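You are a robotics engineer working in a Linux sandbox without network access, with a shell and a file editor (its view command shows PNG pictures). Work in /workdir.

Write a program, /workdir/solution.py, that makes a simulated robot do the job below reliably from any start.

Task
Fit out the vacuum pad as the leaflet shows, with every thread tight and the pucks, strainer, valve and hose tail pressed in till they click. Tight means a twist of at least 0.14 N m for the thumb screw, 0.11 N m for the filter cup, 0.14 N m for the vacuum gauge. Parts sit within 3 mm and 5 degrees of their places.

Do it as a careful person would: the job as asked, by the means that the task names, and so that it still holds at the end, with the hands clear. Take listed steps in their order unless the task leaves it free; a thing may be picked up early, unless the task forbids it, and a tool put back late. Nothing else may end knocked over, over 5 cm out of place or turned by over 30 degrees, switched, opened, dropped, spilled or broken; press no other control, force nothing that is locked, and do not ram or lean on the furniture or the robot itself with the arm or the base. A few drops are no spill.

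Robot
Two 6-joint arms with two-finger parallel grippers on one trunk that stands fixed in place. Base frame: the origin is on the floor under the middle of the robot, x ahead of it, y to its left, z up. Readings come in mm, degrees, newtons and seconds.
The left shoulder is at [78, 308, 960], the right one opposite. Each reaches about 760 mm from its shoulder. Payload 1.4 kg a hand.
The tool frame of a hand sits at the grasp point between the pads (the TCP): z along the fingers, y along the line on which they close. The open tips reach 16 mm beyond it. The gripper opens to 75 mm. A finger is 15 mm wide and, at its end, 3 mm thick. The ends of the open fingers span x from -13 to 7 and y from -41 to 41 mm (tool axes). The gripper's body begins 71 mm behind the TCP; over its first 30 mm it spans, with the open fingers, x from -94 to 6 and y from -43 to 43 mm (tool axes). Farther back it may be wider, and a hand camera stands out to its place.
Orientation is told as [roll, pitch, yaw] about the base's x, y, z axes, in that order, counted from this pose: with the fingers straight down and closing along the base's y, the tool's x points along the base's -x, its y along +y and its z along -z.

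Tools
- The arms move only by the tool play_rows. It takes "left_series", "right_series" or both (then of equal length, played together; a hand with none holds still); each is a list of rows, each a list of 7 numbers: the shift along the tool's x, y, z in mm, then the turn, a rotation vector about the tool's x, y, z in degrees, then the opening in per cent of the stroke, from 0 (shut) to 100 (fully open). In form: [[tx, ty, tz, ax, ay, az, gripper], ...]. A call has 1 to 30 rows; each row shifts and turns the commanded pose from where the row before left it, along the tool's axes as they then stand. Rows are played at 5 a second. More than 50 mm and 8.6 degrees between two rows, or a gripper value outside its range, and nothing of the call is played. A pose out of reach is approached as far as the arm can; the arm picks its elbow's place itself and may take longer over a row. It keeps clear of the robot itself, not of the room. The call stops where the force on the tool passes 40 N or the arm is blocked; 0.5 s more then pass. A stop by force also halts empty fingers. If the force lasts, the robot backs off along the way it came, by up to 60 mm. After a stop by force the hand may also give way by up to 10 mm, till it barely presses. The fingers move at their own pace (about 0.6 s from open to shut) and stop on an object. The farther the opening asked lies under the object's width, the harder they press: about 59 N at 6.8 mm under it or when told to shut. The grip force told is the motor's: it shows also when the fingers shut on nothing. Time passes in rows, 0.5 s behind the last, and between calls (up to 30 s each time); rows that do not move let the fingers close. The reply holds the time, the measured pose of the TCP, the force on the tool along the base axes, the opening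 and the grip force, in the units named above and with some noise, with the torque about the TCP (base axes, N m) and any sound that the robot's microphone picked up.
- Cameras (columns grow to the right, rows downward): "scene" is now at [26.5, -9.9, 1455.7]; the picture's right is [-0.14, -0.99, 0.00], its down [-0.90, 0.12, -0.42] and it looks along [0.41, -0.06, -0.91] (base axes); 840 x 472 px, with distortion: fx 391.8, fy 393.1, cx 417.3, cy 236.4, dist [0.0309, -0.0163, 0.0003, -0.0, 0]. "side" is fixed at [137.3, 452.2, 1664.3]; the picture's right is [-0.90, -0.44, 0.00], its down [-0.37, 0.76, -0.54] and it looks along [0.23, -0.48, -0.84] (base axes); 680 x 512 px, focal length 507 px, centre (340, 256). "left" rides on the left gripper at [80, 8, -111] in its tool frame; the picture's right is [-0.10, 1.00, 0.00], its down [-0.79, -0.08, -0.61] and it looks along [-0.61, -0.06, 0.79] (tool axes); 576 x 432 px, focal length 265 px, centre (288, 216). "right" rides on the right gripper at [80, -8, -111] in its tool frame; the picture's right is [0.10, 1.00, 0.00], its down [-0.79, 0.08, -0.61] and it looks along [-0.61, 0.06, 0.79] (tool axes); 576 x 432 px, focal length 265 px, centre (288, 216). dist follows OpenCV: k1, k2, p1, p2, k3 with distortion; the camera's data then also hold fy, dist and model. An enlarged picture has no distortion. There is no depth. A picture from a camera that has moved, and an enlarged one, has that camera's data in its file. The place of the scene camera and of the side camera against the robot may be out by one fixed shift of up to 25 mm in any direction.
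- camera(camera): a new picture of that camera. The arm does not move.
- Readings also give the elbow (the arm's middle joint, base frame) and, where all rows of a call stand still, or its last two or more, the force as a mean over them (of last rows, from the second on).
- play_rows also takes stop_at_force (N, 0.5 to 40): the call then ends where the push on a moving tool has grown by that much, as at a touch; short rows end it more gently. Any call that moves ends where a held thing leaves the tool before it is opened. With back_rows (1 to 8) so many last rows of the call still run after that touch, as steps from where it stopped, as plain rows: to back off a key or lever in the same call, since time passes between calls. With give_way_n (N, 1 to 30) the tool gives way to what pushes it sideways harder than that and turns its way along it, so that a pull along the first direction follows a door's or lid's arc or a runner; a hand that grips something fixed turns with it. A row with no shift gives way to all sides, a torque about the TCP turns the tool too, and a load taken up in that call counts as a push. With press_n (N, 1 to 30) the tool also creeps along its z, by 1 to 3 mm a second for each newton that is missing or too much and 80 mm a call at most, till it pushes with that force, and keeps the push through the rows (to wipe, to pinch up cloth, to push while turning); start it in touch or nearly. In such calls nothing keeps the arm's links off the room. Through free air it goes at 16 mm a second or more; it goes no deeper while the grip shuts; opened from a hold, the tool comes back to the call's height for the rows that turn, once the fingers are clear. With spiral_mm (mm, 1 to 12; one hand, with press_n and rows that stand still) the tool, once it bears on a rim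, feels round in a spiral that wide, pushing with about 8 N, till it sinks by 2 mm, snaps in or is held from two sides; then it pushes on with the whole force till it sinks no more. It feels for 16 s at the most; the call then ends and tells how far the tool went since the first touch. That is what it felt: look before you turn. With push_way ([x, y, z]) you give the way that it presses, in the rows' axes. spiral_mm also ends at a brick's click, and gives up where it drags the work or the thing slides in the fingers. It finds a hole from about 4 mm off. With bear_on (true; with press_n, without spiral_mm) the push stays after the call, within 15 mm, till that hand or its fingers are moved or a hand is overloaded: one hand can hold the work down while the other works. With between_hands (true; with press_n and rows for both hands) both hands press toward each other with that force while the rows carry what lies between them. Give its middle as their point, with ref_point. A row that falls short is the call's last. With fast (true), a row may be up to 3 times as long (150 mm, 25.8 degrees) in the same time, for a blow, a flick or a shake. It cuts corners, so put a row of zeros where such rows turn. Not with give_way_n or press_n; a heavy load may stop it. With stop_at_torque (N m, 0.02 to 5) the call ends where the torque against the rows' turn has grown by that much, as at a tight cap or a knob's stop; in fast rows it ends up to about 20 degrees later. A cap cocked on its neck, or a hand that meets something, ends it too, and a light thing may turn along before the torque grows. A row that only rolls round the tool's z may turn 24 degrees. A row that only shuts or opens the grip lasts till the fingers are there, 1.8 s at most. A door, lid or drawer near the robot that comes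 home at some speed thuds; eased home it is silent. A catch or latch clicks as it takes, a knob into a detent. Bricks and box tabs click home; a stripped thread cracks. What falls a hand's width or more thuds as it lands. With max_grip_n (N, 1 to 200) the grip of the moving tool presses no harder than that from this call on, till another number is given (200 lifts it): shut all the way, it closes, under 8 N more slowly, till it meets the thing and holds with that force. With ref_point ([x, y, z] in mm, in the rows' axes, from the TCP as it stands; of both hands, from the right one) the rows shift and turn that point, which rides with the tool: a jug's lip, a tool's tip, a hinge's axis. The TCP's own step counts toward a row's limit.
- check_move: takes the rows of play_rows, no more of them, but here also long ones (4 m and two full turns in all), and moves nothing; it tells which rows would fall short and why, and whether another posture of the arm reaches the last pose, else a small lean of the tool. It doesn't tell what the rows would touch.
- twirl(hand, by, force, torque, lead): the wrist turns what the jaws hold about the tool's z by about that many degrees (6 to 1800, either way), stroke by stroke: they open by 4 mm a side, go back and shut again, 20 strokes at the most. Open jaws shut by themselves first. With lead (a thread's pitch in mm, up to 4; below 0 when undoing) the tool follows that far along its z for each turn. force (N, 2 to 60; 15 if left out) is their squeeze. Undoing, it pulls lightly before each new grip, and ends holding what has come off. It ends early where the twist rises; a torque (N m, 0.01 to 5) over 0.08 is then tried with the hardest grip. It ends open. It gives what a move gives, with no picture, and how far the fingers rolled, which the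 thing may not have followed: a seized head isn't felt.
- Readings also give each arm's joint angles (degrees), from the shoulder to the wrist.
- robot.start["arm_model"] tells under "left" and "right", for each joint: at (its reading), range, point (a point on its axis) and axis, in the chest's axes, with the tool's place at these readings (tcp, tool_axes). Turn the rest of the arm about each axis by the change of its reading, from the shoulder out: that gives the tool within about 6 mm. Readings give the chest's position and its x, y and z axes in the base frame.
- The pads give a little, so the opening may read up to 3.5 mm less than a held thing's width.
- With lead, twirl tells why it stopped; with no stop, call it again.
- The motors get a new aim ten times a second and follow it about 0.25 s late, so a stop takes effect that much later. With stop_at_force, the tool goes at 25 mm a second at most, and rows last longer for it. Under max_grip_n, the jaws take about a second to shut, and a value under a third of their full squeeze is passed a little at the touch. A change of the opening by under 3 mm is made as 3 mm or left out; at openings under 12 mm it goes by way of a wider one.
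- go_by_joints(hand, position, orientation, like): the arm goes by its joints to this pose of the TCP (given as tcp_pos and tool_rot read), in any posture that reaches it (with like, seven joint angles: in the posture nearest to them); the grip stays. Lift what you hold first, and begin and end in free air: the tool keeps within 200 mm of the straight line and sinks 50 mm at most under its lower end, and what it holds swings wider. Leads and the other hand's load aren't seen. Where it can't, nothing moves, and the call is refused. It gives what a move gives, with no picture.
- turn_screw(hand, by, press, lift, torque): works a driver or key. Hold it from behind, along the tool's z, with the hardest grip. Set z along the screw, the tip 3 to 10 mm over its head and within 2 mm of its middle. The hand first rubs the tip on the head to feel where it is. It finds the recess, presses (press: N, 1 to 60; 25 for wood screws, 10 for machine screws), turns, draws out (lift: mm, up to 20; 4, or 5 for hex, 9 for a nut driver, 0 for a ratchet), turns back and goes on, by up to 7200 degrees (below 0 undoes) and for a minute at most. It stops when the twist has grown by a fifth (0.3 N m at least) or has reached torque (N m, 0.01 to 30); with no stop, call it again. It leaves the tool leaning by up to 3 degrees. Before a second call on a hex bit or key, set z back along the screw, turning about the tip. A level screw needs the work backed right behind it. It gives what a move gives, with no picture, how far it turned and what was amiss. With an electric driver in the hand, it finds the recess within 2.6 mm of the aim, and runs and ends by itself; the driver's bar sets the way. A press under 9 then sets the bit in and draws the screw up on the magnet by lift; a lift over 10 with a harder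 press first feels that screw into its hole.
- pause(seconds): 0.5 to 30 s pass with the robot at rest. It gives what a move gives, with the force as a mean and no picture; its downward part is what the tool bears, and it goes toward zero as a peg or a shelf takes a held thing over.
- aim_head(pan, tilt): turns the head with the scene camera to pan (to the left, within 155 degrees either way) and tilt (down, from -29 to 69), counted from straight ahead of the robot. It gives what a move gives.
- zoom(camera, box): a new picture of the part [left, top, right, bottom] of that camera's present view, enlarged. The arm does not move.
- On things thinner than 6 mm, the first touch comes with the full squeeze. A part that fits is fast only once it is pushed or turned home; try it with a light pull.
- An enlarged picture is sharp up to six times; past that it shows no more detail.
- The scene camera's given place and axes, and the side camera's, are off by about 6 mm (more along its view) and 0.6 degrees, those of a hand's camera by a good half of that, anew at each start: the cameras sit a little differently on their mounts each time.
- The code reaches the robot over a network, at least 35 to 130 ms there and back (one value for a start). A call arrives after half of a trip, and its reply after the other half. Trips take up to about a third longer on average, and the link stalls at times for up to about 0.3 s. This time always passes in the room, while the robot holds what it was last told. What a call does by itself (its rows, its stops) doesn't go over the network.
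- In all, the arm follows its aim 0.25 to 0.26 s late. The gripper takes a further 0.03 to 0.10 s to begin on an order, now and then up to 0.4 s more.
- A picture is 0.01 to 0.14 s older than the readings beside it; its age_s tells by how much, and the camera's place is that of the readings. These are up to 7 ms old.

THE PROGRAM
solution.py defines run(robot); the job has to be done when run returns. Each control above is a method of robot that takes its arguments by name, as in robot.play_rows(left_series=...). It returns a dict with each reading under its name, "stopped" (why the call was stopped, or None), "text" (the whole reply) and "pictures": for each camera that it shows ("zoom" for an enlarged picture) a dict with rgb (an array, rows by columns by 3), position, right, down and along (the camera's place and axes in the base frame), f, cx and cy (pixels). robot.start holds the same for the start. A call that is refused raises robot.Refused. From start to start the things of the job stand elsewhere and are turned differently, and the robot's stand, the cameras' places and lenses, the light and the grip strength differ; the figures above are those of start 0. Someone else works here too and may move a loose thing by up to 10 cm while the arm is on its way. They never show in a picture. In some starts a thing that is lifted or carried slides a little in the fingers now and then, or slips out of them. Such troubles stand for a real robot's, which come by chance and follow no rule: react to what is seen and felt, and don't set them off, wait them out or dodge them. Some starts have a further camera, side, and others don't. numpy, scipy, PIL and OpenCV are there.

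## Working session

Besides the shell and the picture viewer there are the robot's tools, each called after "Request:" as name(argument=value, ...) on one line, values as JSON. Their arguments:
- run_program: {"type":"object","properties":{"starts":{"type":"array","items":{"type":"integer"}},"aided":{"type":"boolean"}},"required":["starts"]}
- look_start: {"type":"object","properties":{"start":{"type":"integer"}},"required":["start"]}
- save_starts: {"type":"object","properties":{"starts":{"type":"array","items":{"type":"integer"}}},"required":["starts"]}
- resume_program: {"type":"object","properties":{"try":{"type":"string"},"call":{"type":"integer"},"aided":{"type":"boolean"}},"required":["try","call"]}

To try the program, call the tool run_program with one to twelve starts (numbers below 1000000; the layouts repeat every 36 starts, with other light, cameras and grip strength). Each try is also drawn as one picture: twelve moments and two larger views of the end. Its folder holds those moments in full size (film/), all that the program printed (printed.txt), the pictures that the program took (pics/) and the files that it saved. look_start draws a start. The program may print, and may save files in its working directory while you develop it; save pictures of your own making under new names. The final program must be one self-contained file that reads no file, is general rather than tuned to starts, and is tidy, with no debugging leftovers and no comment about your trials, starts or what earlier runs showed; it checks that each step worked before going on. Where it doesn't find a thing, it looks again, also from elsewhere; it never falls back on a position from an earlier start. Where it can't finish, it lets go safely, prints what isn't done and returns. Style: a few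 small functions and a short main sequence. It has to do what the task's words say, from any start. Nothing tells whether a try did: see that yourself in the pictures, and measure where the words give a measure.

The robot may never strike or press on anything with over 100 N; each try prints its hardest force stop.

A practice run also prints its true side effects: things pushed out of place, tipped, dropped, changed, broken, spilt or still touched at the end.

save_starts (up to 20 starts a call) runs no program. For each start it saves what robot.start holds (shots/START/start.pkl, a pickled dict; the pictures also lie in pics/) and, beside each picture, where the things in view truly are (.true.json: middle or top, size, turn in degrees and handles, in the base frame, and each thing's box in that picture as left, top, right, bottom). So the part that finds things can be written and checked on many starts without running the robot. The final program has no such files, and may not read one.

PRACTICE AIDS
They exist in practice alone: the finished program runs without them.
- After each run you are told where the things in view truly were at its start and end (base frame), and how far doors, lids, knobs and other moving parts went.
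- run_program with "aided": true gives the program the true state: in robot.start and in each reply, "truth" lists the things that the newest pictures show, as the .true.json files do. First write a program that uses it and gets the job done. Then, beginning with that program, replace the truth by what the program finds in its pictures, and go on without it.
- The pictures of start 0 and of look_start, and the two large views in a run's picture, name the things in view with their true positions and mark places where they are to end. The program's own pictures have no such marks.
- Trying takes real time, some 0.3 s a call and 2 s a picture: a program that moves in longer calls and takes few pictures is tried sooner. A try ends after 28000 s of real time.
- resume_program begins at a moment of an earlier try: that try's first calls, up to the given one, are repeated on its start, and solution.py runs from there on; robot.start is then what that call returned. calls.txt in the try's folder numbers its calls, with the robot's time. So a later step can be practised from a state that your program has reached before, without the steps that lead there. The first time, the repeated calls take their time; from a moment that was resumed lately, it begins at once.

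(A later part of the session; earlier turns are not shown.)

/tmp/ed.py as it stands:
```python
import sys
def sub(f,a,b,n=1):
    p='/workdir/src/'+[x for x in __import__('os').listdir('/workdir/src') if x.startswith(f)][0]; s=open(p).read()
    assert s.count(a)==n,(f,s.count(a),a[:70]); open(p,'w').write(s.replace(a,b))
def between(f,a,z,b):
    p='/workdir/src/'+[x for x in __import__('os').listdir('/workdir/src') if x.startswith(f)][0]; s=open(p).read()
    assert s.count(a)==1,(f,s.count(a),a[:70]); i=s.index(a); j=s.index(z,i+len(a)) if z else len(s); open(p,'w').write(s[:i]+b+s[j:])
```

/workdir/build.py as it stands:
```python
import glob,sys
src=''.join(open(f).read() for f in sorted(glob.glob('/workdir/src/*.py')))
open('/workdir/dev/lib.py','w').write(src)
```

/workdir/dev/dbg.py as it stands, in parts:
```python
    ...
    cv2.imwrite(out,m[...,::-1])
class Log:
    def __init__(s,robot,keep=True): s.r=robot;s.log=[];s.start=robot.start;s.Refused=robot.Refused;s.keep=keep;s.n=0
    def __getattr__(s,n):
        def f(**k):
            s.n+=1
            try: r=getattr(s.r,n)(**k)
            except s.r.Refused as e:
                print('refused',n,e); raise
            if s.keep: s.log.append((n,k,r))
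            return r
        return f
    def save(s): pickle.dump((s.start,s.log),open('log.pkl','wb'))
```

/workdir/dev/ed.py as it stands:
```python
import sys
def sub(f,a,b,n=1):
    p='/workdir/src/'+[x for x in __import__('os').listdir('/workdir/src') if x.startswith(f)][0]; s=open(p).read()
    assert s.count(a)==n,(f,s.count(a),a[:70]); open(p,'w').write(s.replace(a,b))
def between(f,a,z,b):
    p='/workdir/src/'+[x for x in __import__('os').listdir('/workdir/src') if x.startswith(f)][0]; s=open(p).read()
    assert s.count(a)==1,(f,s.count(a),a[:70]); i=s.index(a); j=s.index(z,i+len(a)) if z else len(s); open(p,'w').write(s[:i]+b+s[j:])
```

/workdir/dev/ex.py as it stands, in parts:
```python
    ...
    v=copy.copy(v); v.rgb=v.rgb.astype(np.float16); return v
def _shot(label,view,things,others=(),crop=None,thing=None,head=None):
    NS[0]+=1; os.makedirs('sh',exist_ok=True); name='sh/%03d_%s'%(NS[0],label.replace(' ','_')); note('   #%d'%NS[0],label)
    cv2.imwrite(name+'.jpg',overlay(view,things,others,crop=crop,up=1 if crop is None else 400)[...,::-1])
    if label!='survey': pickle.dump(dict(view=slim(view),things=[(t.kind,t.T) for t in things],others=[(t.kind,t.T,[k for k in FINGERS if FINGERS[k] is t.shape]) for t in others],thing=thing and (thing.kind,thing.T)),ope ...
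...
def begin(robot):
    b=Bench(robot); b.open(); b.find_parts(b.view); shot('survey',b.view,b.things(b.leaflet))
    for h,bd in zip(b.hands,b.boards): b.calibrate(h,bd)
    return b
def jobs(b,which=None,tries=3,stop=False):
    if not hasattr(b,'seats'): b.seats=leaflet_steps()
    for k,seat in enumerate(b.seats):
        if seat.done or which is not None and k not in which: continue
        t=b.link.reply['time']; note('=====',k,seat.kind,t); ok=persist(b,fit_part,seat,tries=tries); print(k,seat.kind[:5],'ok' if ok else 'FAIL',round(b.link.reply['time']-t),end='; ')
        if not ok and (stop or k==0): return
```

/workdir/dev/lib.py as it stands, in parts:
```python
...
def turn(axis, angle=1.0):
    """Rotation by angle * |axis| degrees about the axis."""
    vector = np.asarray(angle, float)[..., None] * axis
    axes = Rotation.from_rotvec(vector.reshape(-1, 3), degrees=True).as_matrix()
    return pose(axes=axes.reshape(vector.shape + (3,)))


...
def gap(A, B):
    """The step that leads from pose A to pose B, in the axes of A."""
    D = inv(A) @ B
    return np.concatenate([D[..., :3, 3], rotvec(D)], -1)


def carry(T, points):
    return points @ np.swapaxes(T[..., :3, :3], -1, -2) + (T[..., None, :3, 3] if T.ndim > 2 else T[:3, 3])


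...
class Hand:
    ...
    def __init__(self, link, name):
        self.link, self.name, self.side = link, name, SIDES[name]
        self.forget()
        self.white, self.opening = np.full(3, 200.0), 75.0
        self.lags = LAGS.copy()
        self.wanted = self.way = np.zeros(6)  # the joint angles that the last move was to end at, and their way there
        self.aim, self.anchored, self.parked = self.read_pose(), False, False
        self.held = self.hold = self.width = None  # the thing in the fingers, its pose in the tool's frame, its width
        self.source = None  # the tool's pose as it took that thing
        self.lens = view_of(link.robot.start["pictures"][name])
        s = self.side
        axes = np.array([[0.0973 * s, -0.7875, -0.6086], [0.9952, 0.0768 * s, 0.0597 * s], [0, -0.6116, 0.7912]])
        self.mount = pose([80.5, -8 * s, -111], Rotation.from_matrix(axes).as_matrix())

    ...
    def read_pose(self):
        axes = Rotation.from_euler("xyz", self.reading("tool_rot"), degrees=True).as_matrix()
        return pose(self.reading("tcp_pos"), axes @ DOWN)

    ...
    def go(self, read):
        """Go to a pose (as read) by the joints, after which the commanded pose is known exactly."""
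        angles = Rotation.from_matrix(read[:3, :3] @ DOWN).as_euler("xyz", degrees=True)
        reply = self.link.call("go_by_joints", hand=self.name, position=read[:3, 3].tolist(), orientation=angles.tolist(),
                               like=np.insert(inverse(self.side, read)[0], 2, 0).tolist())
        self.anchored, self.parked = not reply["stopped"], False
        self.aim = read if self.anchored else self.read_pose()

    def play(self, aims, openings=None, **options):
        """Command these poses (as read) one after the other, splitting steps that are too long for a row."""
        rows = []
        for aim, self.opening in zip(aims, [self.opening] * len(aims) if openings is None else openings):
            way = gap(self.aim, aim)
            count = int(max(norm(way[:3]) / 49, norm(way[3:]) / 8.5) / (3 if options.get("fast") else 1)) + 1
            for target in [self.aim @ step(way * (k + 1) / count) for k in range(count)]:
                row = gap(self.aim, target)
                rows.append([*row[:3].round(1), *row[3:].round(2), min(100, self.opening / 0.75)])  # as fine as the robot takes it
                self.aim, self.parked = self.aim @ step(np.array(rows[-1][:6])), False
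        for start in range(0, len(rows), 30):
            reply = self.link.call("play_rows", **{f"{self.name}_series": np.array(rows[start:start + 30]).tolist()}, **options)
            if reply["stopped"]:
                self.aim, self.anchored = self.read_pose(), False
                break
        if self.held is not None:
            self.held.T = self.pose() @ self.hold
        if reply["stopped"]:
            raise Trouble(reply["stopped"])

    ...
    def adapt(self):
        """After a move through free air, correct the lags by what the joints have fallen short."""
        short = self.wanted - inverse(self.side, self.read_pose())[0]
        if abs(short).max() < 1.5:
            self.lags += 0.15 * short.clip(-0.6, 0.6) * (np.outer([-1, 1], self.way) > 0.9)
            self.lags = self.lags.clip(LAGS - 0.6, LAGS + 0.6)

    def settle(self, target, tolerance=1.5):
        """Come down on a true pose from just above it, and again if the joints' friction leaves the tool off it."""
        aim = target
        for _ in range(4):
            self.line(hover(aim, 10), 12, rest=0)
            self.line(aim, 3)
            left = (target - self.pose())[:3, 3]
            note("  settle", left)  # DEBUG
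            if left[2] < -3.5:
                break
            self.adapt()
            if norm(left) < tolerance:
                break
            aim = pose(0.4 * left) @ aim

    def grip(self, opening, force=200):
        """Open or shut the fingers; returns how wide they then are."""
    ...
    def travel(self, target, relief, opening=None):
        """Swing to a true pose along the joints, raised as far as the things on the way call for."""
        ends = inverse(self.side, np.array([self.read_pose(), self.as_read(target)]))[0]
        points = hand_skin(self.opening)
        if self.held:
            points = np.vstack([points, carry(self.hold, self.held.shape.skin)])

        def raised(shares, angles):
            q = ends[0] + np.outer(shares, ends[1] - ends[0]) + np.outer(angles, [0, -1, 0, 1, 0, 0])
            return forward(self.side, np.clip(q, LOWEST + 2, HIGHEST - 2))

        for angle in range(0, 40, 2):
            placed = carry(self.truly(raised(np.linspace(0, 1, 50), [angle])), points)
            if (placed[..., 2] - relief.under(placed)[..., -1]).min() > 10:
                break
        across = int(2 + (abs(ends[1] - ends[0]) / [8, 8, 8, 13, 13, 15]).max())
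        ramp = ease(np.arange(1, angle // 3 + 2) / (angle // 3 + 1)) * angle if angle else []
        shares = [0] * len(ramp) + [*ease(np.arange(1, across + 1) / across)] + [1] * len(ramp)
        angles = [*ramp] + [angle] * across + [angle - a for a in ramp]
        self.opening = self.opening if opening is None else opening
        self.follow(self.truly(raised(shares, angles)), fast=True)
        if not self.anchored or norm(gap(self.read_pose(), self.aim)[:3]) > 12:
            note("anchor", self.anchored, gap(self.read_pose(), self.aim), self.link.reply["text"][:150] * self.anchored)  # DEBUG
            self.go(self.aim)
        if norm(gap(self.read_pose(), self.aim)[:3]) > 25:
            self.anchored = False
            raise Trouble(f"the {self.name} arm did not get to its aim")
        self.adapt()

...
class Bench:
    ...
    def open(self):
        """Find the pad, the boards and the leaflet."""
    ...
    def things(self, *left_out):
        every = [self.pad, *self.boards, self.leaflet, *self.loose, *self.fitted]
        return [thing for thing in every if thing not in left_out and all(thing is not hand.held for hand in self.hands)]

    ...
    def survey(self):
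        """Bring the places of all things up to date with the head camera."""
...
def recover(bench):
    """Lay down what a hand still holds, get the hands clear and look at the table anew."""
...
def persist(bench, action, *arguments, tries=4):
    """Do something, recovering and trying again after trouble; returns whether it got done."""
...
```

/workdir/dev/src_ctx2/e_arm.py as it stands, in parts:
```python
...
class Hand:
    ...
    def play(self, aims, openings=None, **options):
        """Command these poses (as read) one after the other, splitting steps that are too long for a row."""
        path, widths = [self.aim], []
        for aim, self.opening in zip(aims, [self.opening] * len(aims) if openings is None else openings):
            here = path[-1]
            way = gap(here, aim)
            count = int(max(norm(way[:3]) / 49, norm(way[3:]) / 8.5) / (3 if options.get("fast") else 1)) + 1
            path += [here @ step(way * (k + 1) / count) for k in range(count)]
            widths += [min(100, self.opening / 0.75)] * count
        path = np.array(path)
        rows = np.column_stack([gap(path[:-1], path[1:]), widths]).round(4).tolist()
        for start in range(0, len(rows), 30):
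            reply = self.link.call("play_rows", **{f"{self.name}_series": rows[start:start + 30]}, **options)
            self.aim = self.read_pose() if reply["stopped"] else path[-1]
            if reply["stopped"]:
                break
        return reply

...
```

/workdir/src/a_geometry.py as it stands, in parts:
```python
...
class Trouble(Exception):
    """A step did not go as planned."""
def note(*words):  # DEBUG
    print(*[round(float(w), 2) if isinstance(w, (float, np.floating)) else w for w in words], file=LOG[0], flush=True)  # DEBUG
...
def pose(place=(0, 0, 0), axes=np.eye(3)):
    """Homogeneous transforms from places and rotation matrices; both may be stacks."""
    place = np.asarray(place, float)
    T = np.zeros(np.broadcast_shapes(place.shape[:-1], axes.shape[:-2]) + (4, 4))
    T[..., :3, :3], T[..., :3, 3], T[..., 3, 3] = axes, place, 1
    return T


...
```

```bash
cd /workdir && cat > dev/a2.py <<'E'
from ed import *
between('e_','        if not self.anchored or norm(gap(self.read_pose(), self.aim)[:3]) > 12:','        self.adapt()\n\n    def park','''        before = self.read_pose()  # DEBUG
        self.go(self.aim)
        if norm(gap(before, self.read_pose())[:3]) > 2.5: note("anchor", self.name, gap(before, self.read_pose()))  # DEBUG
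        if norm(gap(self.read_pose(), self.aim)[:3]) > 25:
            raise Trouble(f"the {self.name} arm did not get to its aim")
''')
sub('e_','self.aim, self.anchored, self.parked = self.read_pose(), False, False','self.aim, self.parked = self.read_pose(), False')
sub('e_','''        self.anchored, self.parked = not reply["stopped"], False
        self.aim = read if self.anchored else self.read_pose()
''','''        self.aim, self.parked = self.read_pose() if reply["stopped"] else read, False
''')
sub('e_','self.aim, self.anchored = self.read_pose(), False','self.aim = self.read_pose()')
sub('e_','''        aim = target
        for _ in range(4):''','''        aim, blocked = target, 0
        for _ in range(4):''')
sub('e_','''            if left[2] < -3.5:
                break
            self.adapt()
            if norm(left) < tolerance:
                break
            aim = pose(0.4 * left) @ aim
''','''            if left[2] < -3.5:
                blocked += 1
            else:
                self.adapt()
                aim = pose(0.4 * left) @ aim
            if norm(left) < tolerance or blocked == 2:
                break
''')
E
cd dev && python3 a2.py && cd .. && python3 build.py; grep -n anchored src/*.py
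```

```text
(no output)
```

View /workdir/pics/starts0.png

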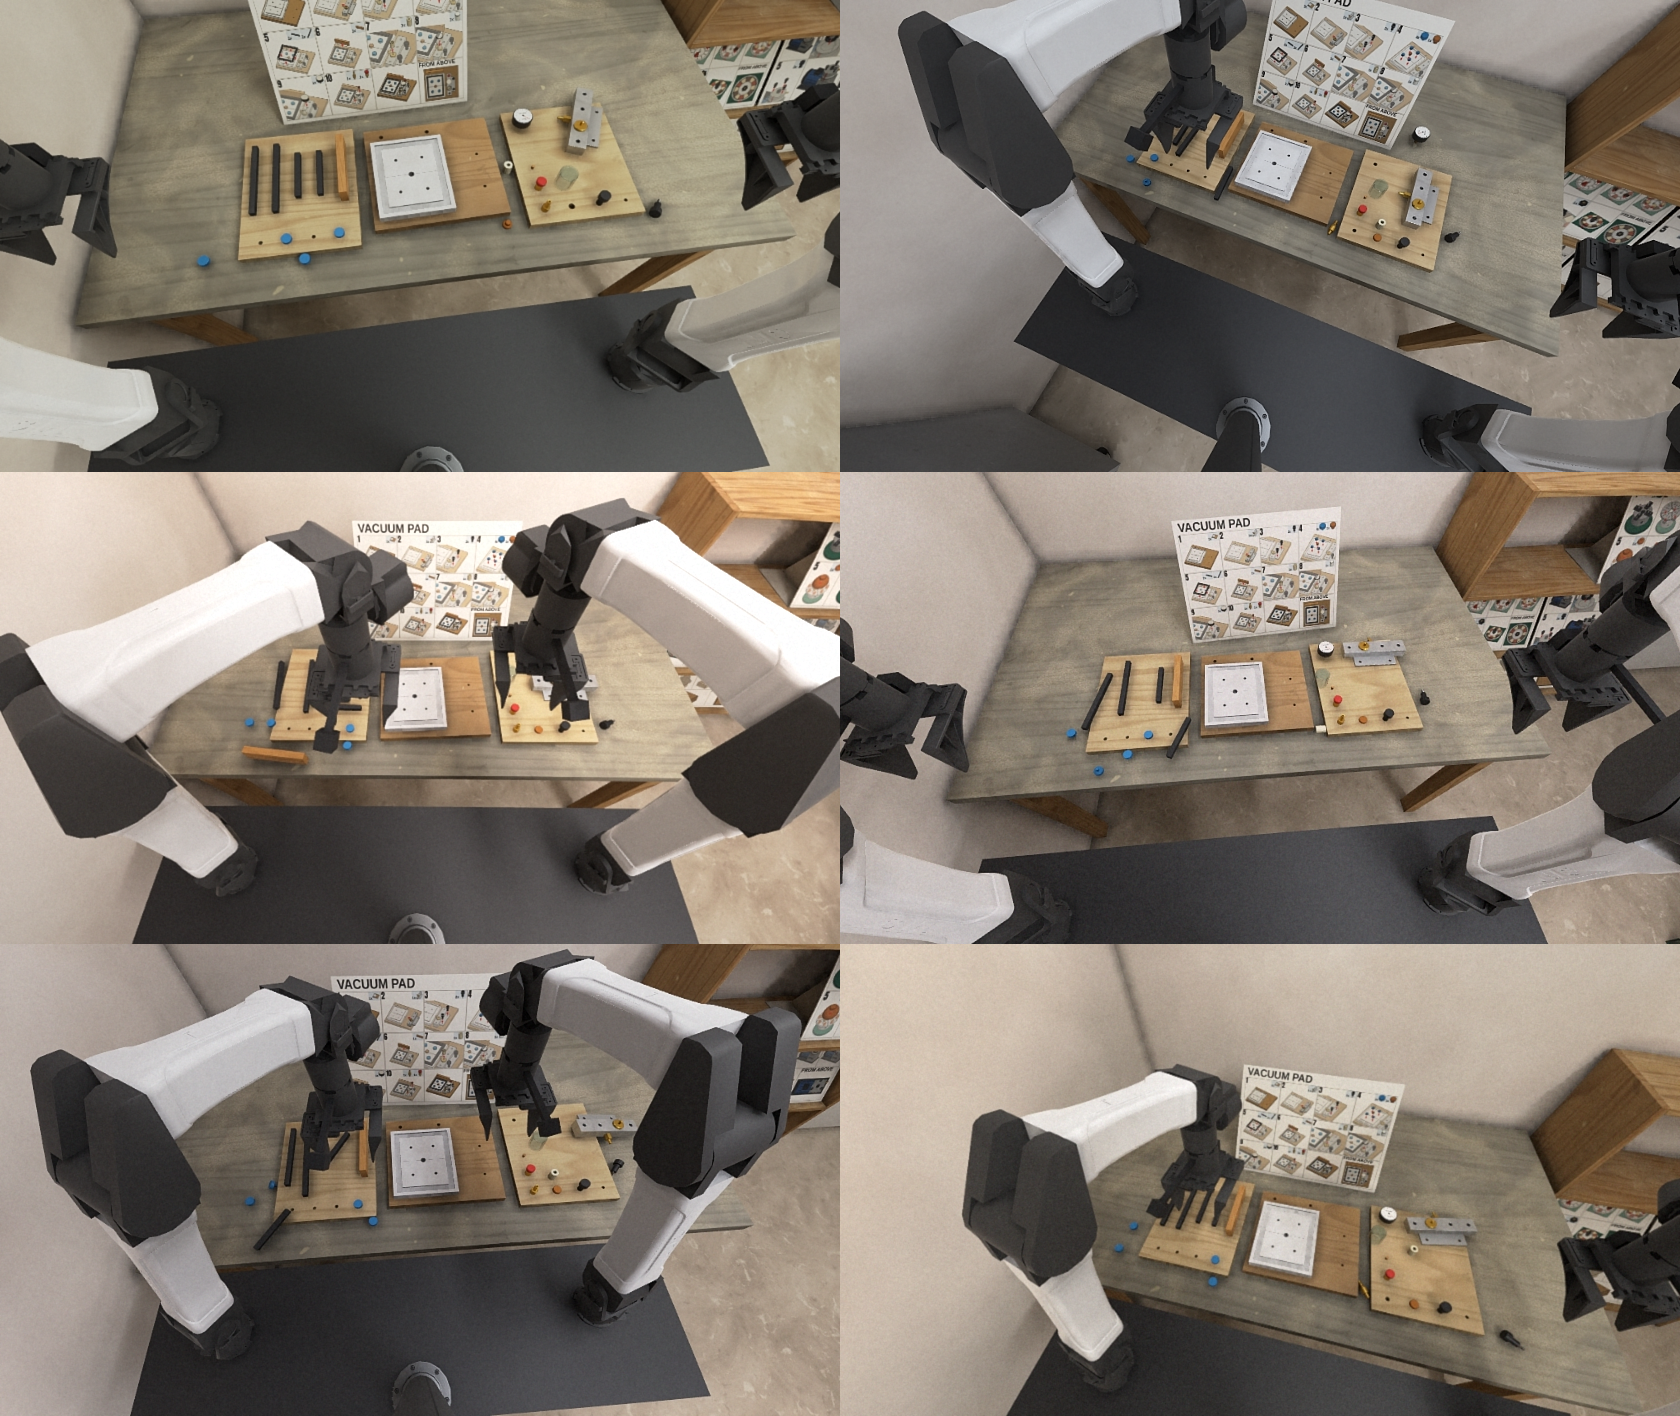

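```bash
cd /workdir && python3 - <<'E'
s=open('dev/dbg.py').read()
s=s.replace("            if s.keep: s.log.append((n,k,r))","            if s.keep: s.log.append((n,k,r))\n            if r.get('truth'): TRUTH[0]=r['truth']")
s=s.replace("class Log:","TRUTH=[None]\nclass Log:")
open('dev/dbg.py','w').write(s)
s=open('dev/ex.py').read()
s=s.replace("def _shot(label,view,things,others=(),crop=None,thing=None,head=None):\n","""def true_note(kind):
    t=TRUTH[0]
    if not t: return
    t=t['things'] if isinstance(t,dict) else t
    pad=[x for x in t if x['name']=='vacuum pad']
    if not pad: return
    P=pose(pad[0]['centre'])@turn(Z,pad[0]['yaw']+90)@pose([-14,48,19])
    for x in t:
        p=carry(inv(P),np.array(x['centre']))
        if all(w in x['name'] for w in kind.split()) and abs(p[0]-14)<125 and abs(p[1]+48)<140: note('   TRUE',kind,p,x['yaw']-pad[0]['yaw'],x['tilt'])
def _shot(label,view,things,others=(),crop=None,thing=None,head=None):
    if label=='measure' and things[-1].kind!='puck': true_note(things[-1].kind)
""")
open('dev/ex.py','w').write(s)
E
cat > solution.py <<'E'
import sys; sys.path.insert(0,'/workdir/dev')
from ex import *
@safe
def run(robot):
    b=begin(robot); print(persist(b,prepare,tries=2)); b.survey(); jobs(b,None,3); recover(b)
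E
python3 -c "
import sys; sys.path.insert(0,'dev'); import ex"; python3 -m pyflakes dev/lib.py 2>&1 | head
```

```text
python3.13: No module named pyflakes
```

Request:
run_program(starts=[8,7,4,2], aided=true)

```text
start 8: the program ran to its end; ended at 1827 s after 1399 calls; force stops 0; side effects: none; picture: runs/044_start8/film.png
truly, at the start (base frame, mm): vacuum pad middle [430.0, -90.0, 758.0], turned -90.0 degrees; long seal strip middle [429.0, 278.0, 764.0], turned -91.0 degrees; long seal strip middle [460.0, 236.0, 764.0], turned -90.0 degrees; short seal strip middle [460.0, 192.0, 764.0], turned -90.0 degrees; short seal strip middle [460.0, 148.0, 764.0], turned -90.0 degrees; wooden fence middle [460.0, 100.0, 770.0], turned 0.0 degrees; manifold block middle [509.0, -434.0, 778.0], turned -122.0 degrees; filter cartridge middle [382.0, -326.0, 770.0], turned -160.0 degrees; thumb screw middle [320.0, -400.0, 767.0], turned -90.0 degrees; thumb screw middle [320.0, -455.0, 767.0], turned -90.0 degrees; bronze strainer middle [320.0, -345.0, 758.0], turned -90.0 degrees; support puck middle [351.0, 319.0, 748.0], turned -167.0 degrees; support puck middle [398.0, 368.0, 748.0], turned -178.0 degrees; support puck middle [276.0, 77.0, 750.0], turned 90.0 degrees; support puck middle [253.0, 189.0, 748.0], turned 16.0 degrees; filter cup middle [428.0, -261.0, 778.0], turned 77.0 degrees
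truly, at the end (base frame, mm): vacuum pad middle [381.0, -91.0, 758.0], turned -90.0 degrees; long seal strip middle [367.0, -103.0, 779.0], turned -90.0 degrees; long seal strip middle [367.0, 17.0, 779.0], turned -90.0 degrees; short seal strip middle [441.0, -41.0, 779.0], turned -180.0 degrees; short seal strip middle [292.0, -43.0, 779.0], turned -180.0 degrees; wooden fence middle [481.0, -42.0, 772.0], turned -90.0 degrees; manifold block middle [367.0, -153.0, 780.0], turned -90.0 degrees; filter cartridge middle [339.0, -152.0, 802.0], turned -39.0 degrees; thumb screw middle [408.0, -188.0, 775.0], turned -78.0 degrees; thumb screw middle [344.0, -186.0, 774.0], turned 91.0 degrees; bronze strainer middle [367.0, -43.0, 777.0], turned 0.0 degrees; support puck middle [405.0, -16.0, 777.0], turned -32.0 degrees; support puck middle [405.0, -70.0, 777.0], turned 81.0 degrees; support puck middle [329.0, -16.0, 777.0], turned -153.0 degrees; support puck middle [329.0, -70.0, 777.0], turned 153.0 degrees; filter cup middle [339.0, -152.0, 804.0], turned 79.0 degrees
True
0 manif ok 45; 1 screw ok 150; 2 screw FAIL 87; 3 puck ok 76; 4 puck ok 57; 5 puck ok 105; 6 puck ok 136; 7 strai ok 62; 8 long  ok 126; 9 long  ok 106; 10 short ok 106; 11 short ok 90; 12 fence ok 78; 13 cartr ok 61; 14 cup ok 112; 15 gauge ok 117; 16 hose  ok 54; 17 valve ok 57; cpu 252

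start 7: the program ran to its end; ended at 2040 s after 1485 calls; force stops 0; side effects: none; picture: runs/044_start7/film.png
truly, at the start (base frame, mm): vacuum pad middle [461.0, -81.0, 758.0], turned -92.0 degrees; long seal strip middle [278.0, 178.0, 746.0], turned -178.0 degrees; long seal strip middle [454.0, 299.0, 764.0], turned -105.0 degrees; short seal strip middle [460.0, 192.0, 764.0], turned -90.0 degrees; short seal strip middle [460.0, 148.0, 764.0], turned -90.0 degrees; wooden fence middle [460.0, 100.0, 770.0], turned 0.0 degrees; manifold block middle [460.0, -411.0, 778.0], turned -90.0 degrees; filter cartridge middle [378.0, -333.0, 770.0], turned -167.0 degrees; thumb screw middle [464.0, -502.0, 748.0], turned -51.0 degrees; thumb screw middle [274.0, -450.0, 748.0], turned -133.0 degrees; bronze strainer middle [320.0, -345.0, 758.0], turned -90.0 degrees; support puck middle [294.0, 353.0, 748.0], turned 150.0 degrees; support puck middle [339.0, 339.0, 748.0], turned -33.0 degrees; support puck middle [320.0, 165.0, 757.0], turned -90.0 degrees; support puck middle [320.0, 115.0, 757.0], turned -90.0 degrees; filter cup middle [459.0, -325.0, 778.0], turned 38.0 degrees
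truly, at the end (base frame, mm): vacuum pad middle [377.0, -79.0, 758.0], turned -91.0 degrees; long seal strip middle [362.0, -91.0, 779.0], turned -91.0 degrees; long seal strip middle [365.0, 30.0, 779.0], turned -91.0 degrees; short seal strip middle [289.0, -28.0, 779.0], turned 179.0 degrees; short seal strip middle [438.0, -31.0, 779.0], turned 179.0 degrees; wooden fence middle [478.0, -33.0, 772.0], turned -91.0 degrees; manifold block middle [361.0, -140.0, 780.0], turned -91.0 degrees; filter cartridge middle [333.0, -139.0, 802.0], turned -137.0 degrees; thumb screw middle [400.0, -176.0, 775.0], turned 72.0 degrees; thumb screw middle [320.0, -174.0, 775.0], turned -103.0 degrees; bronze strainer middle [364.0, -30.0, 777.0], turned -78.0 degrees; support puck middle [403.0, -4.0, 777.0], turned 79.0 degrees; support puck middle [325.0, -56.0, 777.0], turned -125.0 degrees; support puck middle [327.0, -2.0, 777.0], turned -91.0 degrees; support puck middle [401.0, -58.0, 777.0], turned -77.0 degrees; filter cup middle [333.0, -138.0, 804.0], turned 127.0 degrees
True
0 manif ok 50; 1 screw ok 187; 2 screw ok 192; 3 puck ok 70; 4 puck ok 52; 5 puck ok 73; 6 puck ok 244; 7 strai ok 59; 8 long  ok 96; 9 long  ok 110; 10 short ok 96; 11 short ok 93; 12 fence ok 74; 13 cartr ok 56; 14 cup ok 144; 15 gauge ok 116; 16 hose  ok 63; 17 valve ok 106; cpu 237

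start 4: the program ran to its end; ended at 2077 s after 1423 calls; force stops 0; side effects: none; picture: runs/044_start4/film.png
truly, at the start (base frame, mm): vacuum pad middle [430.0, -90.0, 758.0], turned -90.0 degrees; long seal strip middle [460.0, 280.0, 764.0], turned -90.0 degrees; long seal strip middle [430.0, 240.0, 764.0], turned 93.0 degrees; short seal strip middle [276.0, 302.0, 760.0], turned -130.0 degrees; short seal strip middle [473.0, 169.0, 764.0], turned 59.0 degrees; wooden fence middle [460.0, 100.0, 770.0], turned 0.0 degrees; manifold block middle [481.0, -510.0, 774.0], turned 3.0 degrees; filter cartridge middle [356.0, -343.0, 770.0], turned -14.0 degrees; thumb screw middle [320.0, -400.0, 767.0], turned -90.0 degrees; thumb screw middle [371.0, -507.0, 748.0], turned -179.0 degrees; bronze strainer middle [320.0, -345.0, 758.0], turned -90.0 degrees; support puck middle [392.0, 320.0, 747.0], turned 7.0 degrees; support puck middle [351.0, 365.0, 748.0], turned 92.0 degrees; support puck middle [279.0, 82.0, 748.0], turned -51.0 degrees; support puck middle [320.0, 115.0, 757.0], turned -90.0 degrees; filter cup middle [448.0, -327.0, 778.0], turned 145.0 degrees
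truly, at the end (base frame, mm): vacuum pad middle [347.0, -89.0, 758.0], turned -90.0 degrees; long seal strip middle [332.0, -101.0, 779.0], turned -90.0 degrees; long seal strip middle [332.0, 21.0, 781.0], turned 90.0 degrees; short seal strip middle [257.0, -40.0, 779.0], turned -180.0 degrees; short seal strip middle [407.0, -40.0, 779.0], turned 0.0 degrees; wooden fence middle [447.0, -41.0, 772.0], turned -90.0 degrees; manifold block middle [333.0, -151.0, 780.0], turned -90.0 degrees; filter cartridge middle [306.0, -149.0, 802.0], turned -73.0 degrees; thumb screw middle [373.0, -186.0, 775.0], turned 12.0 degrees; thumb screw middle [293.0, -186.0, 775.0], turned -112.0 degrees; bronze strainer middle [332.0, -41.0, 777.0], turned 0.0 degrees; support puck middle [294.0, -68.0, 777.0], turned -123.0 degrees; support puck middle [370.0, -14.0, 777.0], turned 17.0 degrees; support puck middle [294.0, -14.0, 777.0], turned -101.0 degrees; support puck middle [370.0, -68.0, 777.0], turned -137.0 degrees; filter cup middle [305.0, -150.0, 804.0], turned -111.0 degrees
True
0 manif ok 56; 1 screw ok 160; 2 screw ok 195; 3 puck ok 76; 4 puck ok 106; 5 puck ok 70; 6 puck ok 59; 7 strai ok 59; 8 long  ok 273; 9 long  ok 109; 10 short ok 103; 11 short ok 129; 12 fence ok 74; 13 cartr ok 59; 14 cup ok 117; 15 gauge ok 123; 16 hose  ok 63; 17 valve ok 63; cpu 237

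start 2: the program ran to its end; ended at 1938 s after 1482 calls; force stops 0; side effects: none; picture: runs/044_start2/film.png
truly, at the start (base frame, mm): vacuum pad middle [471.0, -39.0, 758.0], turned -87.0 degrees; long seal strip middle [501.0, 367.0, 757.0], turned 104.0 degrees; long seal strip middle [493.0, 285.0, 764.0], turned 93.0 degrees; short seal strip middle [427.0, 195.0, 764.0], turned -1.0 degrees; short seal strip middle [510.0, 198.0, 764.0], turned -90.0 degrees; wooden fence middle [296.0, 325.0, 764.0], turned 83.0 degrees; manifold block middle [501.0, -380.0, 778.0], turned -180.0 degrees; filter cartridge middle [479.0, -223.0, 770.0], turned 38.0 degrees; thumb screw middle [370.0, -350.0, 767.0], turned -90.0 degrees; thumb screw middle [397.0, -480.0, 748.0], turned -106.0 degrees; bronze strainer middle [370.0, -295.0, 758.0], turned -90.0 degrees; support puck middle [383.0, 358.0, 757.0], turned 120.0 degrees; support puck middle [389.0, 417.0, 748.0], turned -27.0 degrees; support puck middle [328.0, 168.0, 748.0], turned -97.0 degrees; support puck middle [370.0, 165.0, 757.0], turned -90.0 degrees; filter cup middle [522.0, -240.0, 778.0], turned -90.0 degrees
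truly, at the end (base frame, mm): vacuum pad middle [366.0, -38.0, 758.0], turned -87.0 degrees; long seal strip middle [497.0, 384.0, 746.0], turned 100.0 degrees; long seal strip middle [347.0, 70.0, 779.0], turned 93.0 degrees; short seal strip middle [424.0, 14.0, 779.0], turned 3.0 degrees; short seal strip middle [275.0, 7.0, 779.0], turned -177.0 degrees; wooden fence middle [463.0, 16.0, 772.0], turned -87.0 degrees; manifold block middle [356.0, -100.0, 780.0], turned -87.0 degrees; filter cartridge middle [328.0, -101.0, 802.0], turned -63.0 degrees; thumb screw middle [397.0, -133.0, 775.0], turned -4.0 degrees; thumb screw middle [318.0, -138.0, 775.0], turned -143.0 degrees; bronze strainer middle [350.0, 9.0, 777.0], turned -57.0 degrees; support puck middle [313.0, -20.0, 777.0], turned 8.0 degrees; support puck middle [386.0, 38.0, 777.0], turned -87.0 degrees; support puck middle [310.0, 34.0, 777.0], turned 56.0 degrees; support puck middle [389.0, -16.0, 777.0], turned 123.0 degrees; filter cup middle [328.0, -101.0, 804.0], turned -58.0 degrees
True
0 manif ok 61; 1 screw ok 150; 2 screw ok 173; 3 puck ok 66; 4 puck ok 84; 5 puck ok 99; 6 puck ok 60; 7 strai ok 61; 8 long  ok 92; 9 long  FAIL 68; 10 short ok 121; 11 short ok 103; 12 fence ok 77; 13 cartr ok 59; 14 cup FAIL 164; 15 gauge ok 225; 16 hose  ok 54; 17 valve ok 57; cpu 281
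```

```bash
cd /workdir; ls; wc -l src/*.py; ls runs | tail -8; for s in 8 4 2; do echo "#### $s"; grep -E '=====|TROUBLE' runs/044_start$s/log.txt; done
```

```text
build.py
dev
lst.py
mont.py
pics
runs
sh.py
shots
solution.py
src
start0
   122 src/a_geometry.py
   254 src/b_shapes.py
   223 src/c_vision.py
   176 src/d_survey.py
   243 src/e_arm.py
   161 src/f_plan.py
   244 src/g_bench.py
   443 src/h_skills.py
    79 src/i_main.py
  1945 total
042_start4
042_start8
043_start0
043_start8
044_start2
044_start4
044_start7
044_start8
#### 8
===== 0 manifold 192.5
===== 1 screw 237.2
===== 2 screw 386.8
TROUBLE the screw is not on its seat 433.7
TROUBLE no way to take the screw 453.7
TROUBLE no way to take the screw 473.6
===== 3 puck 473.6
===== 4 puck 549.6
===== 5 puck 606.9
TROUBLE the left arm did not get to its aim 631.2
===== 6 puck 711.7
===== 7 strainer 847.5
===== 8 long strip 909.5
TROUBLE the long strip is not where it was 922.1
===== 9 long strip 1035.4
===== 10 short strip 1141.6
===== 11 short strip 1248.1
===== 12 fence 1338.5
===== 13 cartridge 1416.5
===== 14 cup 1477.5
===== 15 gauge 1589.2
===== 16 hose tail 1706.6
===== 17 valve 1761.1
#### 4
===== 0 manifold 174.1
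===== 1 screw 230.0
===== 2 screw 389.8
===== 3 puck 584.8
===== 4 puck 660.8
===== 5 puck 766.9
===== 6 puck 836.4
===== 7 strainer 895.4
===== 8 long strip 954.6
TROUBLE the long strip does not go into the groove 1103.5
===== 9 long strip 1227.5
===== 10 short strip 1336.6
===== 11 short strip 1439.6
===== 12 fence 1568.9
===== 13 cartridge 1643.1
===== 14 cup 1702.0
===== 15 gauge 1818.9
===== 16 hose tail 1942.3
===== 17 valve 2005.1
#### 2
===== 0 manifold 155.7
===== 1 screw 216.3
===== 2 screw 366.8
===== 3 puck 540.2
===== 4 puck 606.4
TROUBLE the fingers missed the puck 622.6
===== 5 puck 690.1
TROUBLE the fingers missed the puck 717.7
===== 6 puck 788.8
===== 7 strainer 848.3
===== 8 long strip 909.2
===== 9 long strip 1001.6
TROUBLE no way to take the long strip 1029.3
TROUBLE no way to take the long strip 1049.3
TROUBLE no way to take the long strip 1069.3
===== 10 short strip 1069.3
===== 11 short strip 1190.5
===== 12 fence 1293.3
===== 13 cartridge 1370.0
===== 14 cup 1429.2
TROUBLE stopped in row 11 (right hand): the held thing left the tool; the commanded pose is now the measured one 1529.4
TROUBLE stopped in row 8 (right hand): the held thing left the tool; the commanded pose is now the measured one 1560.4
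TROUBLE stopped in row 11 (right hand): the held thing left the tool; the commanded pose is now the measured one 1593.0
===== 15 gauge 1593.0
TROUBLE the gauge is stuck 1633.5
TROUBLE the gauge is stuck 1673.6
===== 16 hose tail 1818.3
===== 17 valve 1872.0
```

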